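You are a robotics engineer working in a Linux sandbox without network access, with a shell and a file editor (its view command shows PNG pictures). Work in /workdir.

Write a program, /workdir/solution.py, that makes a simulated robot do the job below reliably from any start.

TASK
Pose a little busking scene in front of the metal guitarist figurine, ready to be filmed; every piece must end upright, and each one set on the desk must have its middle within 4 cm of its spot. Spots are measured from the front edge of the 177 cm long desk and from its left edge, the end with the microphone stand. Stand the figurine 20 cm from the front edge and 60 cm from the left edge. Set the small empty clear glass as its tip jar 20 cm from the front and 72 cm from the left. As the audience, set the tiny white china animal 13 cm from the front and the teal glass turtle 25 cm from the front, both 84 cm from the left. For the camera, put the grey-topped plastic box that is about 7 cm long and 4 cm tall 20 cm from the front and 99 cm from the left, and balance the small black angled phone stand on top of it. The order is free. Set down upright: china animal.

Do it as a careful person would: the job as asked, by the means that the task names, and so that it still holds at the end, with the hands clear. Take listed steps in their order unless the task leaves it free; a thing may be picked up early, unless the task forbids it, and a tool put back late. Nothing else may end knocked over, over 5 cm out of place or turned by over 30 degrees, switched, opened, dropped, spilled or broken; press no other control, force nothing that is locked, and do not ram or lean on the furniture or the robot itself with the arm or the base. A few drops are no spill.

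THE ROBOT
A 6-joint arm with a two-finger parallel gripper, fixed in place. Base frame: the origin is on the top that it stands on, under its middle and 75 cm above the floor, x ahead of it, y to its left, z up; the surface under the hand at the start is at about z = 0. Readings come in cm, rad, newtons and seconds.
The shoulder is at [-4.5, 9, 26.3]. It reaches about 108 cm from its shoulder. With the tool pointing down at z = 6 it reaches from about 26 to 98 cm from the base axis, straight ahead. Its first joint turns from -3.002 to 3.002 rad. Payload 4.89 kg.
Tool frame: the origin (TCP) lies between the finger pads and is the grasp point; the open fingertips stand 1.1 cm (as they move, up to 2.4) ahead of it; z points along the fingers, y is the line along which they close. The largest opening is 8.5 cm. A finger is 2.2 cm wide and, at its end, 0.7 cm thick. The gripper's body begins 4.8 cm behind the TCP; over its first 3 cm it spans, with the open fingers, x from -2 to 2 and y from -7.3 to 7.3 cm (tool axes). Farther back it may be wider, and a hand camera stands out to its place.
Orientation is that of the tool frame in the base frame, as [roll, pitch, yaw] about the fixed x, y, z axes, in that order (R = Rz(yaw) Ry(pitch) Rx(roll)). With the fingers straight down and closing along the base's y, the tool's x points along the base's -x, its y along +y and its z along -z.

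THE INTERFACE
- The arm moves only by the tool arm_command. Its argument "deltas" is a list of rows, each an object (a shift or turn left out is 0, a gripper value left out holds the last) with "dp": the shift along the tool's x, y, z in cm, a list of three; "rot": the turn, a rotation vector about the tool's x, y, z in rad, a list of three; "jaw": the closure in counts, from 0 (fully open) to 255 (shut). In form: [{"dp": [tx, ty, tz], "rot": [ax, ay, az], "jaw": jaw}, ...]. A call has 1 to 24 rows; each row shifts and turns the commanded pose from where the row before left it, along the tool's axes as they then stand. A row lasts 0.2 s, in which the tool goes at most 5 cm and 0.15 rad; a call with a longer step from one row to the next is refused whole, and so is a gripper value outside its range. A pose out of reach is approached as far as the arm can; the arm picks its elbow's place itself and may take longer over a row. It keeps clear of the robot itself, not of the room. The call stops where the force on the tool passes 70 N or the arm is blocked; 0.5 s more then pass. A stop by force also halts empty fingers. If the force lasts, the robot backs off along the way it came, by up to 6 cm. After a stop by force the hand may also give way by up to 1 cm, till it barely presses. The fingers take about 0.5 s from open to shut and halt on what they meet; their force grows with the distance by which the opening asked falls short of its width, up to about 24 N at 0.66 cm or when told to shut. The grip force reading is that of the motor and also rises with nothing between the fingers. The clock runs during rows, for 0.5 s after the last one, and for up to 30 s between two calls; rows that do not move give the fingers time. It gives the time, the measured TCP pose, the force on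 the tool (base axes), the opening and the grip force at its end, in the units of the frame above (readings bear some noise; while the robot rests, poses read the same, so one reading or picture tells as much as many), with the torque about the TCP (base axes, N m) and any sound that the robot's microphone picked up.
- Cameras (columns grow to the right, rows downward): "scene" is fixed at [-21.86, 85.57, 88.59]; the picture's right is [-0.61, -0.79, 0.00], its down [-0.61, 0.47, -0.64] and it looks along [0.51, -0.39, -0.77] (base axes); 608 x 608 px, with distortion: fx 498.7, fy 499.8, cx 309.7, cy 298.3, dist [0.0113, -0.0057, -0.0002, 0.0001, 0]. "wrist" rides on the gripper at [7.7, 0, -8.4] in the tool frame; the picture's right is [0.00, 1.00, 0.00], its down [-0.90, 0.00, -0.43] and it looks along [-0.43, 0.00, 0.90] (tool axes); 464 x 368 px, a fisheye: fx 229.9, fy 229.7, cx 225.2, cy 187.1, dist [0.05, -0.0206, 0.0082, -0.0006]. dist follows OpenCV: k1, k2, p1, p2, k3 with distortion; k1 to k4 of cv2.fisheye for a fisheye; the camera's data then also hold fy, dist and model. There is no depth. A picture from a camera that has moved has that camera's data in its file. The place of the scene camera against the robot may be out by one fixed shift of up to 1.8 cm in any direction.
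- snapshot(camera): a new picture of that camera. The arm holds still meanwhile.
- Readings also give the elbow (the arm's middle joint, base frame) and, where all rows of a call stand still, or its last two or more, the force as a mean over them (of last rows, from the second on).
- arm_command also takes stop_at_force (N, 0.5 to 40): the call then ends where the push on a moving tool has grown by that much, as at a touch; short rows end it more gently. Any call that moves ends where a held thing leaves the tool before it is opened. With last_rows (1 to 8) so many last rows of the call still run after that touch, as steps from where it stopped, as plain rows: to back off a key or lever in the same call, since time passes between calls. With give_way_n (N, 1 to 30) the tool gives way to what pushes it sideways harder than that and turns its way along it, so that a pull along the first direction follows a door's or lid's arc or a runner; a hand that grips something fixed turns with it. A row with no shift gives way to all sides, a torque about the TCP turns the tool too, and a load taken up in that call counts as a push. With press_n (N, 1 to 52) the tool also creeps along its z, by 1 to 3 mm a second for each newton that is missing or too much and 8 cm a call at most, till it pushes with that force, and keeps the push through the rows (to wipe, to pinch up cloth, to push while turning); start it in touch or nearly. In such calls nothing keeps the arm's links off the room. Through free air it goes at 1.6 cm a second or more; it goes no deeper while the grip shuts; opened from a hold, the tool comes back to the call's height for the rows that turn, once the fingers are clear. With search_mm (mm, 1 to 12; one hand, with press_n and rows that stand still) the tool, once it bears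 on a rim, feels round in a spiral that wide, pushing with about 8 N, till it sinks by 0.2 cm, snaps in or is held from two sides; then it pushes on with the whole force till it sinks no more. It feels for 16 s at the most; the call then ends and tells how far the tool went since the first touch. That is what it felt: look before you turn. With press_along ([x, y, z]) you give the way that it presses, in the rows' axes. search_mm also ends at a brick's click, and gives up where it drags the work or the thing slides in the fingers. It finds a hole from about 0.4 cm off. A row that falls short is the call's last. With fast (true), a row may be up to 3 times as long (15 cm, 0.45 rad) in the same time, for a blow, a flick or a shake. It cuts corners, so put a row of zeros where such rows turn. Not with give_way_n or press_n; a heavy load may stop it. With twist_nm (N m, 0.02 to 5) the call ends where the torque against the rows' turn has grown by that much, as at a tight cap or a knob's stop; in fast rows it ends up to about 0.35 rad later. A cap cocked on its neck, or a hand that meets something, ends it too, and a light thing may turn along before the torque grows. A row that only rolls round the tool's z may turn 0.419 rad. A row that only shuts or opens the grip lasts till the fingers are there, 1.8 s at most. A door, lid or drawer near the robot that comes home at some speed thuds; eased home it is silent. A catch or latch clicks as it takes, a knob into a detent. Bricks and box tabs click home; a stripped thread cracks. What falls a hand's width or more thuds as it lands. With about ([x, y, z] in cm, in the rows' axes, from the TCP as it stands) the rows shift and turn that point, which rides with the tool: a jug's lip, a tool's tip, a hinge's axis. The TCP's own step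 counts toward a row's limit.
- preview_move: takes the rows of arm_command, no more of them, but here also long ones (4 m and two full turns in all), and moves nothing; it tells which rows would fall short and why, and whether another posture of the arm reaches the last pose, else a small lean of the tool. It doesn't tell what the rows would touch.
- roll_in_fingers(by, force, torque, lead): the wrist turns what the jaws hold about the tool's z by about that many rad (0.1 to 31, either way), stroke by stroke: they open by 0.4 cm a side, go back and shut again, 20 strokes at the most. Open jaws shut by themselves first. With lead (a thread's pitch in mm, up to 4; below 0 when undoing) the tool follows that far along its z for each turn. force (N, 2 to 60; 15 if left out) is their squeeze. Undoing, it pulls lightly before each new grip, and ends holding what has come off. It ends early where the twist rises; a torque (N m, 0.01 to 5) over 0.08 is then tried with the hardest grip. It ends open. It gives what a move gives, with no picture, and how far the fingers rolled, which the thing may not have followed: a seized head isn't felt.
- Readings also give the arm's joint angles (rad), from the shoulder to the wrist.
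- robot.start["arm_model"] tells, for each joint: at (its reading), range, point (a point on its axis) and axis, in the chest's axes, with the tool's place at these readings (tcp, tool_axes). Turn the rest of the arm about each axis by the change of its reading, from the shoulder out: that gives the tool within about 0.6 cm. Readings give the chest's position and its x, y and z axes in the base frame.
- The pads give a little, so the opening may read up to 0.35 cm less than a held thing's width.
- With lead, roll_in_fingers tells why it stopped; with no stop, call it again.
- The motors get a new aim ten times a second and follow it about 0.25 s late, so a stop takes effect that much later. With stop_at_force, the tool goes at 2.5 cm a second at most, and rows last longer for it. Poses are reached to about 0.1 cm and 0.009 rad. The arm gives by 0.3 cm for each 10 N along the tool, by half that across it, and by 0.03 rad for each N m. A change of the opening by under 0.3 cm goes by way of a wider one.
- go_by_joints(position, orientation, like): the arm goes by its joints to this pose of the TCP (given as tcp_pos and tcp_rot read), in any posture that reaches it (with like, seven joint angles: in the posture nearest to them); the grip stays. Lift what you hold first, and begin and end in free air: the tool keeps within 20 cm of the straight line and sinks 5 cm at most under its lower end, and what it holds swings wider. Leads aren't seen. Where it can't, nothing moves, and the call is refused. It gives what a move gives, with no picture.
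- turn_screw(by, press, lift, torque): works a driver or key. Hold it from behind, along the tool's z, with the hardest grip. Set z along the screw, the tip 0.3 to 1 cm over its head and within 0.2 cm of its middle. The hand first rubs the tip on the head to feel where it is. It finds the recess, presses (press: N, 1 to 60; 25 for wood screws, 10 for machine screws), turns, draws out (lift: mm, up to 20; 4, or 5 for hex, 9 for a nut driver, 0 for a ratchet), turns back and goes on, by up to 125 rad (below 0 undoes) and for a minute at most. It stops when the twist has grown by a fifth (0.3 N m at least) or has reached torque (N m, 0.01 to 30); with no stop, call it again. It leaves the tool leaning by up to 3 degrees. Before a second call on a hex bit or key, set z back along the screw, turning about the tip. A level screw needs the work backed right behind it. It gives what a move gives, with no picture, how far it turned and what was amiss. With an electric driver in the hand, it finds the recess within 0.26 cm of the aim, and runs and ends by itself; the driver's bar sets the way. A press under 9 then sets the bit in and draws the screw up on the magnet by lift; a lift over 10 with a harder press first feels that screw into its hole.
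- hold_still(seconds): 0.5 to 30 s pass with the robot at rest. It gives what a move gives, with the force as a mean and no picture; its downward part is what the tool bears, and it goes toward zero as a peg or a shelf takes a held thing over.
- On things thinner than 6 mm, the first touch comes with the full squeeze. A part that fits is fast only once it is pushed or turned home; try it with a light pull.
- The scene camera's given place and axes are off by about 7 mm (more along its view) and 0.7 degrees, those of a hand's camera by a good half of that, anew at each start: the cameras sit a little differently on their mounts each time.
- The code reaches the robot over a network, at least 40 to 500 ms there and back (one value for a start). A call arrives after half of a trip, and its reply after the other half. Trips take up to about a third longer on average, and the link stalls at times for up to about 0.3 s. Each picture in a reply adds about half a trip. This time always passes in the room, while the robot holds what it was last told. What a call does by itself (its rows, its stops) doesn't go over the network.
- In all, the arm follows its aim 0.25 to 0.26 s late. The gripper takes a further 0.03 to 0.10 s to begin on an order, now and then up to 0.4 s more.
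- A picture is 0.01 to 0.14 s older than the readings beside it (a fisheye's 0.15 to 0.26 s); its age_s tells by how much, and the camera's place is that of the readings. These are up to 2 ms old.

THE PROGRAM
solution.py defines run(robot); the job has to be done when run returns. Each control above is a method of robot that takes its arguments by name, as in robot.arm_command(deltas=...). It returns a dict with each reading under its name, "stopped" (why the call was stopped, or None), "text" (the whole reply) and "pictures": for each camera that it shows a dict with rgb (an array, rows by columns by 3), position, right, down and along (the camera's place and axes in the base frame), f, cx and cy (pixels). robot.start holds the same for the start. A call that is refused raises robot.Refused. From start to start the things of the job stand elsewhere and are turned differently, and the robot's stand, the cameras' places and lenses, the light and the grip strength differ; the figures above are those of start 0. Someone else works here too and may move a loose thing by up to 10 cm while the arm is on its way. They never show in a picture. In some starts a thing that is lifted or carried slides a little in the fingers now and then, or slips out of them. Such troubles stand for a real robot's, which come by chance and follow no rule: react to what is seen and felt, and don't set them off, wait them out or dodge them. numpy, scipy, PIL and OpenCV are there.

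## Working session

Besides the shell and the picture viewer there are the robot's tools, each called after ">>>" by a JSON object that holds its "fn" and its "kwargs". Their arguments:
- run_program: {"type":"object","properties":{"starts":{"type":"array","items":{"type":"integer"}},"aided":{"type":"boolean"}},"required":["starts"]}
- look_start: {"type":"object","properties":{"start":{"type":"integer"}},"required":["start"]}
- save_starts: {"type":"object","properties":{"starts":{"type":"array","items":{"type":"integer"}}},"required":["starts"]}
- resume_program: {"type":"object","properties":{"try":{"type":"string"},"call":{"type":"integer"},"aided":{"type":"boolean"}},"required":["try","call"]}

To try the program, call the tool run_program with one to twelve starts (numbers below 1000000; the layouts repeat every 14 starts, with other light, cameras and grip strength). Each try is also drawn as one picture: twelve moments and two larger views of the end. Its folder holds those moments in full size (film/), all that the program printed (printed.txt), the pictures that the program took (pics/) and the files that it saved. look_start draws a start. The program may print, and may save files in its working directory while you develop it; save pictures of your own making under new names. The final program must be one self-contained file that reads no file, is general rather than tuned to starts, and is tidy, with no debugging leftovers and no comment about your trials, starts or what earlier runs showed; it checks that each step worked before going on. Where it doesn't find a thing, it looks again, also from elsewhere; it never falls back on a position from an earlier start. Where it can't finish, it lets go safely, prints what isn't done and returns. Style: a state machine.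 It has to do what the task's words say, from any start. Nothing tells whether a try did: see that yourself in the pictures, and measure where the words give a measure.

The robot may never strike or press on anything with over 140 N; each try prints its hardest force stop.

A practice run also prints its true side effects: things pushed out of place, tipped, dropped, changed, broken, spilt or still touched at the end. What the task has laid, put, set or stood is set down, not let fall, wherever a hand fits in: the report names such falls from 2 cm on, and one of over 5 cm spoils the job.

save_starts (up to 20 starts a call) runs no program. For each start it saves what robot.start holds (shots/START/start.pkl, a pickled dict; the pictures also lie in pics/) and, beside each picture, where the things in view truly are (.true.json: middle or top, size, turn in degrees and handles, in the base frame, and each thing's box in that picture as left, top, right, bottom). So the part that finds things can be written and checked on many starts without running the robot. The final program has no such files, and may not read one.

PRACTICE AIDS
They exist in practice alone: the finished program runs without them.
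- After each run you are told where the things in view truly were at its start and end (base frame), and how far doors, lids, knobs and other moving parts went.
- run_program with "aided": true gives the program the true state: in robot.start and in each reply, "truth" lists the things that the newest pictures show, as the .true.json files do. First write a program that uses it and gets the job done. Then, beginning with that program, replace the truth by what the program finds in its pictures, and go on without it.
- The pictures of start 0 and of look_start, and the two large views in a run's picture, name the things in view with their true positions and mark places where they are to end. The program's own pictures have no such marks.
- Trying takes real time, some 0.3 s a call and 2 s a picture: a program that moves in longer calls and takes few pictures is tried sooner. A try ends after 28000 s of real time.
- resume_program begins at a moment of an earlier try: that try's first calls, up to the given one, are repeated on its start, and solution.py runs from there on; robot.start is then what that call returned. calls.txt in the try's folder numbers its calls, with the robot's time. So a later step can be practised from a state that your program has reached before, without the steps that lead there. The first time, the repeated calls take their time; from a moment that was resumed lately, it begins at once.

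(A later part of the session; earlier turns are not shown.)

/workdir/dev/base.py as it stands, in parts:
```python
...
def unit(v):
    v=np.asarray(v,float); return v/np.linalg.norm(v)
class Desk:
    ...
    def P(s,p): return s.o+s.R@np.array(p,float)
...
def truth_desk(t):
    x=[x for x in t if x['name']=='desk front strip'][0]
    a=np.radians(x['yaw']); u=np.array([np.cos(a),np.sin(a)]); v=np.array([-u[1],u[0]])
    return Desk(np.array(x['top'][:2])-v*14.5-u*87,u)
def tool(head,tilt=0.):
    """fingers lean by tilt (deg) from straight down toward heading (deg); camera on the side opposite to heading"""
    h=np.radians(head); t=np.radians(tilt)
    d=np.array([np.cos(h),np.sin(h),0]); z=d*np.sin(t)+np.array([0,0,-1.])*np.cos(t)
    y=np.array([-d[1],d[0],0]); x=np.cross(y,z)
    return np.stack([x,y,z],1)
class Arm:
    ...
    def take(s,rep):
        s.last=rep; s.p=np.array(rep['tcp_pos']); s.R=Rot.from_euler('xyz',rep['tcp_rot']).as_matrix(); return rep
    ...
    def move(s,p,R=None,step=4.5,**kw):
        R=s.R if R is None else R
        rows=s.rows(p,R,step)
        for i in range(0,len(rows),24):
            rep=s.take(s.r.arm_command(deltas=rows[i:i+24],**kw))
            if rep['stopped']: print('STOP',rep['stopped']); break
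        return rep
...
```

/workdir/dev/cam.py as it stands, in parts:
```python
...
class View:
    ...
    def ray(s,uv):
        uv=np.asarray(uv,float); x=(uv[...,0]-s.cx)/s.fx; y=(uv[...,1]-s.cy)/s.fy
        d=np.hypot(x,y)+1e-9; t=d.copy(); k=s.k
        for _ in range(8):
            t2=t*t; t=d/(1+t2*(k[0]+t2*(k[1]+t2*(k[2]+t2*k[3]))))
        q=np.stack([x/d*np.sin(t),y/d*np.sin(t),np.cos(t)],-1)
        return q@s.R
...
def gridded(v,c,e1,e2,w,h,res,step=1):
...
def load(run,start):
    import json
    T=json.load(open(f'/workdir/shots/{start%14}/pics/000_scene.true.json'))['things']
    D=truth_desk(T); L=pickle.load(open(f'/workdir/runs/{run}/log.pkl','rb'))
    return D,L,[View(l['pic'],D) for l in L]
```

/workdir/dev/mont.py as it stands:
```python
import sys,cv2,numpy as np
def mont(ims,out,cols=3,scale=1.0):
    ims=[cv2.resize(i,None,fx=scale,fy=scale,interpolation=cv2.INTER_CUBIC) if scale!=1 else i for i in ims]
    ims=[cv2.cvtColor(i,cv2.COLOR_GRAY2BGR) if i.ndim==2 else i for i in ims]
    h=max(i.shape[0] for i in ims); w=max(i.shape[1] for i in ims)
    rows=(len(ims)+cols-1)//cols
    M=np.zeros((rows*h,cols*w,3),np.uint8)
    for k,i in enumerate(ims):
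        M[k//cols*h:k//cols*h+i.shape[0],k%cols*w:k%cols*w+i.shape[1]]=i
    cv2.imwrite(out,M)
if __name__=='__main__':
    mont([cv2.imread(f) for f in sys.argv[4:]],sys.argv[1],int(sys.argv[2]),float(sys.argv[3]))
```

View /workdir/pics/a.png

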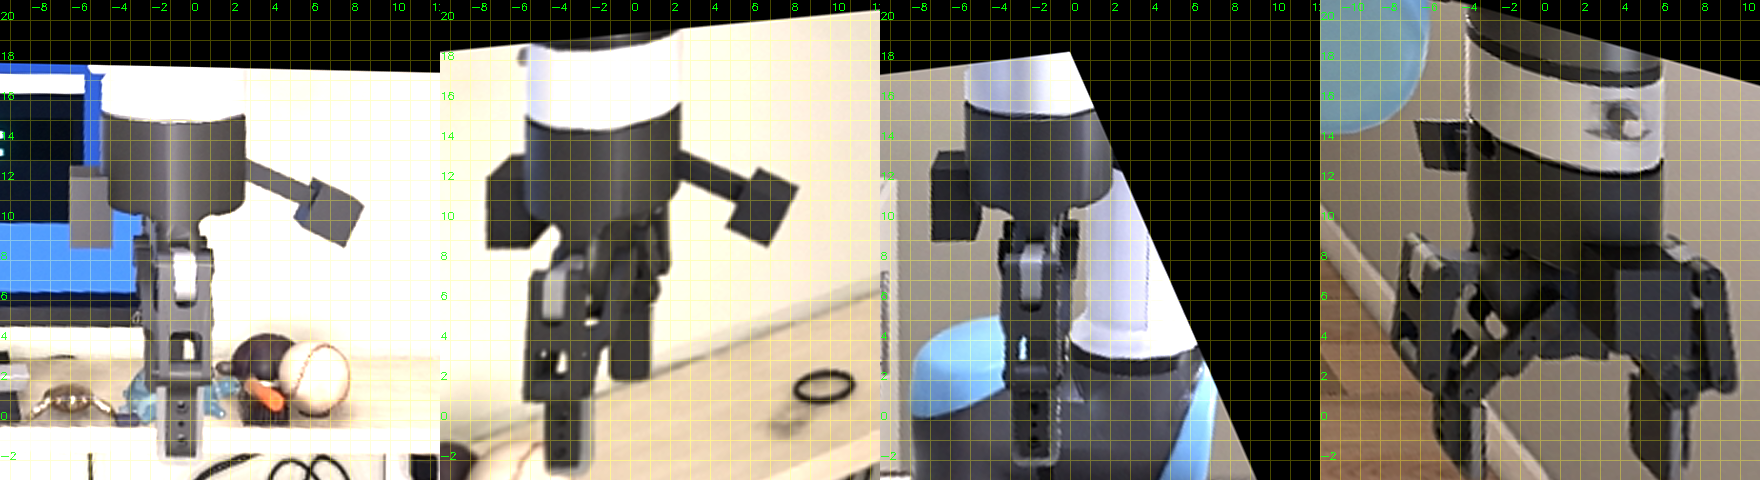

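```bash
cd /workdir/dev
cat > t1.py <<'E'
from cam import *
D,L,V=load('004_start0',0)
X,Y,Z=np.eye(3)
ims=[]
for i in (23,22,21,7,8,9,5,4):
    v=V[i]; c=np.array([60,73,26.7]); d=c-v.c; print(i,np.round(d,1)); d=unit(d); e=unit(np.cross(d,Z))
    v.c=v.c-c
    ims.append(gridded(v,[0,0,0],e,np.cross(e,d),8,8,.02))
mont(ims,'/workdir/pics/a.png',4)
E
python3 t1.py
```

```text
23 [ -0.6   6.5 -19.7]
22 [ -8.5   6.3 -19.8]
21 [-16.1   6.5 -19.6]
7 [ 5.  22.  -7.1]
8 [-2.9 22.  -6.8]
9 [-8.2 22.4 -6.9]
5 [ -3.7  23.6 -13.8]
4 [ -8.2  23.9 -14.1]
```

View /workdir/pics/a.png

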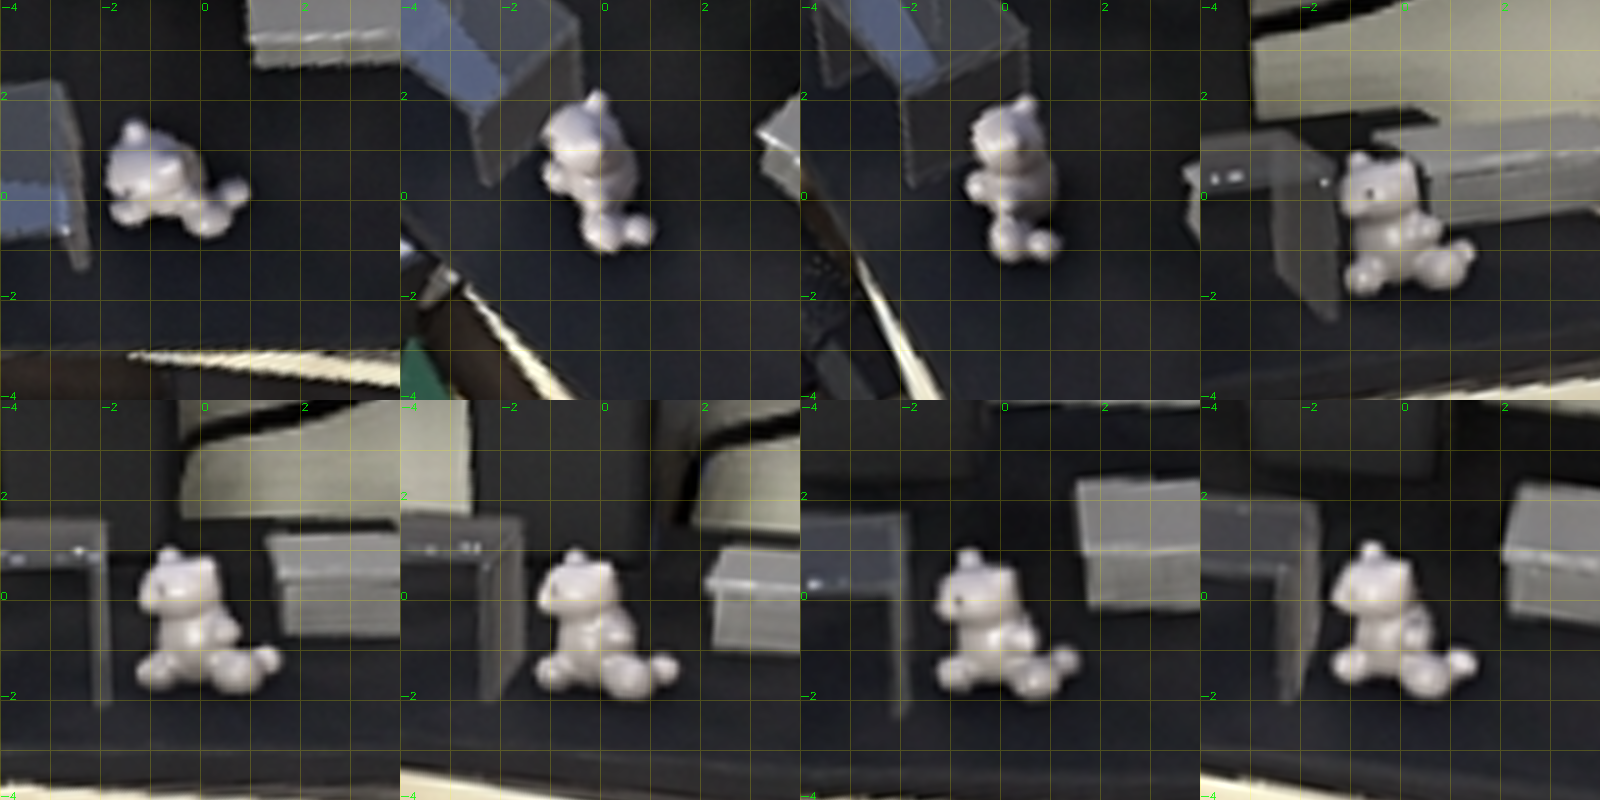

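```bash
cd /workdir/dev; cat > t4.py <<'E'
from cam import *
from scipy.optimize import least_squares
def handmask():
    m=np.zeros((368,464),np.uint8); cv2.circle(m,(226,187),255,255,-1)
    m[255:]=0; m[212:,90:156]=0; m[212:,292:360]=0
    return m
def calib(V,verbose=True):
    sift=cv2.SIFT_create(1500,contrastThreshold=0.02); F=[]
    for v in V:
        g=cv2.resize(cv2.cvtColor(v.bgr,cv2.COLOR_BGR2GRAY),None,fx=1,fy=1)
        k,d=sift.detectAndCompute(g,handmask()); uv=np.array([p.pt for p in k])-0.25
        F.append((v.ray(uv)@v.R.T,d))
    bf=cv2.BFMatcher(); I=[];J=[];A=[];B=[]
    for i in range(len(V)):
        for j in range(i):
            if np.linalg.norm(V[i].c-V[j].c)<3: continue
            m=[a for a,b in bf.knnMatch(F[i][1],F[j][1],k=2) if a.distance<.75*b.distance]
            for a in m: I.append(i);J.append(j);A.append(F[i][0][a.queryIdx]);B.append(F[j][0][a.trainIdx])
    I,J,A,B=map(np.array,(I,J,A,B)); C=np.array([v.c for v in V]); R=np.array([v.R for v in V])
    def res(x,s):
        Q=Rot.from_rotvec(x[3:]).as_matrix(); c=C+np.einsum('k,nkj->nj',x[:3],R)
        a=np.einsum('nk,nkj->nj',A[s]@Q.T,R[I[s]]); b=np.einsum('nk,nkj->nj',B[s]@Q.T,R[J[s]]); t=c[I[s]]-c[J[s]]
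        e=np.einsum('nk,nk->n',np.cross(a,b),t)
        return 230*e/np.sqrt((np.cross(a,t)**2).sum(1)+(np.cross(b,t)**2).sum(1))
    s=np.abs(res(np.zeros(6),slice(None)))<8
    r=least_squares(lambda x:np.r_[res(x,s),x[:3]/.4*.3,x[3:]/.007*.3],np.zeros(6),loss='cauchy',f_scale=.4,x_scale=[1,1,1,.02,.02,.02])
    if verbose: print(len(I),s.sum(),'before',np.median(np.abs(res(np.zeros(6),s))).round(3),'after',np.median(np.abs(res(r.x,s))).round(3),r.x[:3].round(2),np.degrees(r.x[3:]).round(2))
    return r.x
def apply(V,x):
    for v in V:
        v.c=v.c+x[:3]@v.R; v.R=Rot.from_rotvec(x[3:]).as_matrix().T@v.R
if __name__=='__main__':
    D,L,V=load('004_start0',0); t=time.time(); calib(V); print(time.time()-t)
    D,L,V3=load('003_start0',0); calib(V3)
    D,L,V5=load('005_start0',0); calib(V5[10:])
    calib(V[::3]+V3+V5[10::2])
E
python3 t4.py
```

```text
9473 5546 before 0.525 after 0.419 [ 0.36  0.31 -0.14] [-0.38 -0.34 -0.26]
3.5630173683166504
1060 596 before 0.517 after 0.393 [-0.06 -0.05 -0.08] [-0.62 -0.23 -0.05]
1134 559 before 0.898 after 0.421 [ 0.2   0.29 -0.23] [-0.53 -0.13 -0.31]
5149 2393 before 0.637 after 0.468 [ 0.25  0.23 -0.18] [-0.42 -0.18 -0.24]
```

```bash
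cd /workdir; cat > dev/ex4.py <<'E'
def run(robot):
    A=Arm(robot); T=robot.start['truth']
    D=truth_desk(T)
    aim=[A.p.copy(),A.R.copy()]
    def err(tag):
        print(tag,np.round(A.p-aim[0],2),np.round(np.degrees(Rot.from_matrix(A.R@aim[1].T).as_rotvec()),2),A.last['wrist_force'],A.last['time'])
    def go(p,R,step=4.5,**kw):
        A.p,A.R=aim; r=A.move(p,R,step,**kw); aim[:]=[p,R]; err('move'); return r
    for p,h,t in (([85,15,45],90,0),([60,15,30],120,0),([60,10,30],150,30),([90,10,30],90,0),([60,60,40],150,30),([65,10,30],90,0)):
        go(D.P(p),D.R@tool(h,t))
        A.take(robot.arm_command(deltas=[{},{}])); err('  zero')
        A.take(robot.hold_still(seconds=1)); err('  hold')
    A.take(robot.arm_command(deltas=[{'jaw':255}]))
    go(D.P([65,10,4]),D.R@tool(90))
    for k in range(3): go(aim[0]+[0,0.1,0],aim[1])
    r=A.take(robot.arm_command(deltas=[{'dp':[0,0,.1]}]*24,stop_at_force=2)); print(r['text'])
    r=A.take(robot.arm_command(deltas=[{},{},{}])); print(r['tcp_pos'],r['wrist_force'])
    r=A.take(robot.arm_command(deltas=[{'dp':[0,0,-2]}])); print(r['tcp_pos'],r['wrist_force'])
    r=A.take(robot.arm_command(deltas=[{'dp':[0,0,.3]}]*12,stop_at_force=2)); print(r['stopped'],r['tcp_pos'],r['wrist_force'])
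    r=A.take(robot.arm_command(deltas=[{'dp':[0,0,-2]}])); print(r['tcp_pos'],r['wrist_force'])
    print(robot.preview_move(deltas=[{'dp':[0,80,0]}]))
E
cat dev/base.py dev/ex4.py > solution.py
```

```text
(no output)
```

>>> {"fn": "run_program", "kwargs": {"starts": [0], "aided": true}}

```text
start 0: the program ran to its end; ended at 53 s after 29 calls; force stops 0; side effects: none; picture: runs/006_start0/film.png
truly, at the start (base frame, cm): guitarist figurine middle [12.6, 57.2, 8.9], turned -134.0 degrees; desk front strip top [0.5, 50.0, 0.0], turned -90.0 degrees; small glass middle [13.3, 44.6, 1.8], turned -70.0 degrees; small china animal middle [59.0, 77.0, 26.7], turned -90.0 degrees; project box middle [20.0, 36.0, 2.1], turned -90.0 degrees; phone stand middle [22.7, 45.5, 3.3], turned -28.0 degrees; teal glass turtle middle [61.4, 53.8, 26.8], turned -78.0 degrees; orange lip balm middle [58.8, 45.9, 26.6], turned 22.0 degrees; baseball middle [60.3, 40.4, 27.9], turned -30.0 degrees
truly, at the end (base frame, cm): guitarist figurine middle [12.6, 57.2, 8.9], turned -134.0 degrees; desk front strip top [0.5, 50.0, 0.0], turned -90.0 degrees; small glass middle [13.3, 44.6, 1.8], turned -70.0 degrees; small china animal middle [59.0, 77.0, 26.7], turned -90.0 degrees; project box middle [20.0, 36.0, 2.1], turned -90.0 degrees; phone stand middle [22.7, 45.5, 3.3], turned -28.0 degrees; teal glass turtle middle [61.4, 53.8, 26.8], turned -78.0 degrees; jack plug middle [21.0, 69.2, 0.5], turned -91.0 degrees; plush toy middle [23.1, 82.8, 2.1]; patch cable middle [25.7, 75.3, 0.3]; mute button middle [19.6, 91.5, 3.1], slid to -0.0 (shut 0.0, open 0.3); mute box middle [20.1, 92.4, 1.4], turned -74.0 degrees; jack plug middle [34.0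, 75.3, 0.5], turned -25.0 degrees; red wire middle [31.3, 56.2, 1.2]; microphone cable middle [34.1, 84.8, 0.5]; small speaker middle [33.3, 56.2, 0.8], turned -104.0 degrees
truly, parts that move: mute button slides from 0 (shut) to 3 (open) mm: -0 at the start, -0 to -0 on the way, -0 at the end; microphone turns from -25 (shut) to 25 (open) degrees: 0 at the start, 0 to 0 on the way, 0 at the end; head thumb screw turns from 0 (shut) to 180 (open) degrees: 0 at the start, 0 to 0 on the way, 0 at the end; monitor power button slides from 0 (shut) to 2 (open) mm: -0 at the start, -0 to -0 on the way, -0 at the end
the shoulder); short by 60.2 cm and 0.0 rad; no clear posture reaches the last pose from here)', 'would fall short': 'row 1 (row 1: joint 3 at its end (1 is at the shoulder); short by 60.2 cm and 0.0 rad; no clear posture reaches the last pose from here)', 'truth': [{'name': 'guitarist figurine', 'centre': [12.6, 57.2, 8.9], 'size': [10.4, 6.9, 17.7], 'yaw': -134.0, 'tilt': 0, 'foot_top_z': [0.0, 17.7]}, {'name': 'desk front strip', 'top': [0.5, 50.0, 0.0], 'size': [120.0, 25.0], 'yaw': -90.0}, {'name': 'small glass', 'centre': [13.3, 44.6, 1.8], 'size': [4.8, 4.7, 3.6], 'yaw': -70.0, 'tilt': 0, 'foot_top_z': [0.0, 3.6]}, {'name': 'small china animal', 'centre': [59.0, 77.0, 26.7], 'size': [2.8, 1.7, 2.7], 'yaw': -90.0, 'tilt': 3, 'foot_top_z': [25.3, 28.1]}, {'name': 'project box', 'centre': [20.0, 36.0, 2.1], 'size': [6.6, 4.8, 4.1], 'yaw': -90.0, 'tilt': 0, 'foot_top_z': [0.0, 4.1]}, {'name': 'phone stand', 'centre': [22.7, 45.5, 3.3], 'size': [4.6, 4.0, 6.6], 'yaw': -28.0, 'tilt': 0, 'foot_top_z': [0.0, 6.6]}, {'name': 'teal glass turtle', 'centre': [61.4, 53.8, 26.8], 'size': [12.3, 7.7, 5.2], 'yaw': -78.0, 'tilt': 0, 'foot_top_z': [24.2, 29.4]}, {'name':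 'jack plug', 'centre': [21.0, 69.2, 0.5], 'size': [3.6, 0.9, 0.9], 'yaw': -91.0, 'tilt': 1, 'foot_top_z': [0.0, 0.9]}, {'name': 'plush toy', 'centre': [23.1, 82.8, 2.1], 'corners': [[32.3, 82.1, 1.1], [28.3, 90.8, 1.5], [14.0, 79.0, 1.9], [17.5, 74.0, 2.1]], 'top_z': 6.1}, {'name': 'patch cable', 'centre': [25.7, 75.3, 0.3], 'corners': [[32.3, 76.1, 0.5], [31.5, 76.5, 0.5], [21.3, 72.9, 0.4], [21.1, 71.0, 0.5]], 'top_z': 0.5}, {'name': 'mute button', 'centre': [19.6, 91.5, 3.1], 'handles': [[19.6, 91.5, 3.3]], 'moves': 'slides', 'axis': [0.0, 0.0, -1.0], 'now': -0.0, 'shut_open': [0.0, 0.3]}, {'name': 'mute box', 'centre': [20.1, 92.4, 1.4], 'size': [5.0, 4.5, 2.8], 'yaw': -74.0, 'tilt': 0, 'foot_top_z': [0.0, 2.8]}, {'name': 'jack plug', 'centre': [34.0, 75.3, 0.5], 'size': [3.6, 0.9, 0.9], 'yaw': -25.0, 'tilt': 0, 'foot_top_z': [0.0, 0.9]}, {'name': 'red wire', 'centre': [31.3, 56.2, 1.2], 'corners': [[38.9, 55.5, 0.9], [35.1, 62.4, 0.1], [19.6, 60.1, 0.1], [21.1, 58.2, 0.1]], 'top_z': 3.4}, {'name': 'microphone cable', 'centre': [34.1, 84.8, 0.5], 'corners': [[43.3, 73.3, 2.3], [32.0, 93.8, 0.4], [22.1, 90.3, 0.5], [39.2, 72.7, 0.3]], 'top_z': 2.5}, {'name': 'small speaker', 'centre': [33.3, 56.2, 0.8], 'size': [4.4, 3.1, 1.6], 'yaw': -104.0, 'tilt': 0, 'foot_top_z': [0.0, 1.6]}], 'pictures': {}}
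```

```bash
cd /workdir; cut -c1-900 runs/006_start0/printed.txt | head -32
```

```text
move [ 0.04  0.12 -0.09] [-0.02  0.   -0.02] [-0.4, -0.5, 0.1] 2.6
  zero [-0.01  0.01 -0.08] [-0.02  0.   -0.02] [-0.6, -0.1, -0.3] 4.6
  hold [-0.01  0.02 -0.09] [-0.02  0.   -0.02] [0.4, -0.4, 0.3] 6.4
move [-0.06 -0.03  0.05] [-0.41 -0.04  0.17] [-0.1, 0.6, 1.1] 8.7
  zero [-0.05 -0.08  0.07] [-0.24 -0.    0.11] [-0.2, 0.5, -0.6] 10.0
  hold [-0.05 -0.08  0.06] [-0.24 -0.    0.11] [0.4, -0.4, -0.4] 11.8
move [ 0.01 -0.1   0.03] [-0.04  0.11  0.07] [-0.2, -0.8, 0.3] 13.9
  zero [ 0.03 -0.09  0.02] [-0.14  0.17  0.07] [-0.7, -0.2, -0.5] 15.1
  hold [ 0.03 -0.09  0.03] [-0.14  0.17  0.07] [-0.5, 0.3, 0.2] 17.0
move [ 0.02 -0.01 -0.04] [0.32 0.   0.09] [0.5, -0.5, -0.1] 19.6
  zero [ 0.02  0.03 -0.03] [0.21 0.   0.09] [0.3, 0.4, -0.2] 20.9
  hold [ 0.02  0.03 -0.03] [0.21 0.   0.09] [-0.5, -0.3, -0.8] 22.6
move [ 0.13 -0.18 -0.02] [-0.22  0.03 -0.02] [-1.0, -0.7, -0.3] 26.2
  zero [ 0.11 -0.17 -0.05] [ 0.01 -0.03  0.01] [0.5, 0.0, 0.7] 27.4
  hold [ 0.1  -0.17 -0.05] [ 0.01 -0.03  0.01] [0.0, 0.0, -0.8] 29.2
move [ 0.04 -0.08  0.06] [ 0.09 -0.11  0.21] [-0.1, -0.2, 0.5] 32.5
  zero [ 0.05 -0.08  0.06] [ 0.09  0.06 -0.21] [-0.4, 0.7, -0.5] 33.7
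  hold [ 0.05 -0.08  0.06] [ 0.09  0.06 -0.21] [0.6, -1.0, 0.2] 35.5
move [ 0.14 -0.01  0.09] [ 0.02  0.06 -0.21] [-0.7, -1.4, -0.1] 39.2
move [ 0.06 -0.03  0.1 ] [ 0.09  0.06 -0.21] [0.1, -0.2, -0.1] 40.2
move [ 0.07 -0.01  0.12] [ 0.09  0.06 -0.21] [-0.5, 0.0, -0.2] 41.3
move [ 0.08 -0.11  0.12] [ 0.09  0.06 -0.21] [-0.6, -0.1, 0.6] 42.4
time: 46.9
tcp_pos: [-4.02, 72.25, 2.41]
tcp_rot: [3.14, -0.001, 3.138]
wrist_force: [-0.9, -0.4, -0.6]
moment: [-0.01, -0.03, 0.0]
opening: 0.0
gripper_force: 18.3
joint angles: [1.524, 0.885, 0.0, 1.433, 2.318, 1.569, 1.527]
elbow: [7.26, 32.91, 53.05]
joints allow a turn about the tool's z of: [1.396, -4.538]
```

```bash
cd /workdir; cut -c1-300 runs/006_start0/printed.txt | tail -n +33
```

```text
chest position: [-0.02, 0.0, 26.29]
chest axes: [[1.0, 0.0, 0.0], [0.0, 1.0, 0.0], [0.0, 0.0, 1.0]]
stopped in row 19: the force on the tool changed by as much as was asked; the commanded pose now lies on the row's line, as far along as the tool got
[-4.02, 72.26, 2.41] [0.2, -0.5, -0.2]
[-4.01, 72.25, 4.43] [0.5, 0.4, -0.6]
stopped in row 9: the force on the tool changed by as much as was asked; the commanded pose now lies on the row's line, as far along as the tool got [-4.02, 72.23, 2.38] [0.1, -1.0, 0.5]
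[-4.01, 72.23, 4.4] [0.1, -0.6, 0.4]
{'stopped': None, 'text': 'would fall short: row 1 (row 1: joint 3 at its end (1 is at the shoulder); short by 60.2 cm and 0.0 rad; no clear posture reaches the last pose from here)', 'would fall short': 'row 1 (row 1: joint 3 at its end (1 is at the shoulder); short by 60.2 cm and 0.0 rad; no clear
```

```bash
cd /workdir/dev
cat > t5.py <<'E'
from cam import *
from t4 import apply
D,L,V=load('005_start0',0); D,L3,V3=load('003_start0',0)
V=V+V3
apply(V,np.r_[.28,.28,-.17,np.radians([-.45,-.2,-.27])])
X,Y,Z=np.eye(3)
import copy
def inobj(v,c,yaw):
    v=copy.copy(v); R=Rot.from_euler('z',yaw,degrees=True).as_matrix(); v.c=R.T@(v.c-c); v.R=v.R@R; return v
F=lambda i:inobj(V[i],[79.8,26.6,0],-44)
g=lambda i:(255*(i/255.)**.65).astype(np.uint8)
ims=[gridded(F(i),[0,y,9],X,Z,13,20,.04) for i,y in ((10,-1),(11,-1),(15,0),(14,0))]+[gridded(F(i),[0,0,9],Y,Z,10,20,.04) for i in (12,13)]
mont([g(i) for i in ims],'/workdir/pics/a.png',6)
ims=[gridded(F(i),[0,0,z],X,Y,13,11,.04) for i,z in ((26,.3),(27,.3),(25,16.5),(27,16.5),(25,9),(24,9))]
mont([g(i) for i in ims],'/workdir/pics/b.png',6)
S=lambda i:inobj(V[i],[91.5,36.7,0],62)
ims=[gridded(S(i),[0,y,3.3],X,Z,8,8,.025) for i,y in ((20,2),(19,2),(17,-2))]+[gridded(S(i),[0,0,z],X,Y,8,8,.025) for i,z in ((26,0.2),(26,6.5),(18,6.5))]
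mont([g(i) for i in ims],'/workdir/pics/c.png',6)
print([S(i).c.round(1) for i in (17,18,19,20,26)])
a=[cv2.imread(f'/workdir/pics/{k}.png') for k in 'abc']
w=max(i.shape[1] for i in a)
cv2.imwrite('/workdir/pics/a.png',np.vstack([np.pad(i,((0,0),(0,w-i.shape[1]),(0,0))) for i in a]))
E
python3 t5.py
```

```text
[array([ 4.3,  4. , 16.2]), array([ 5.9, -0.3, 16. ]), array([ 4.1, -4.4, 16.1]), array([-0.2, -5.9, 16.1]), array([-4.3, -4.7, 22.9])]
```

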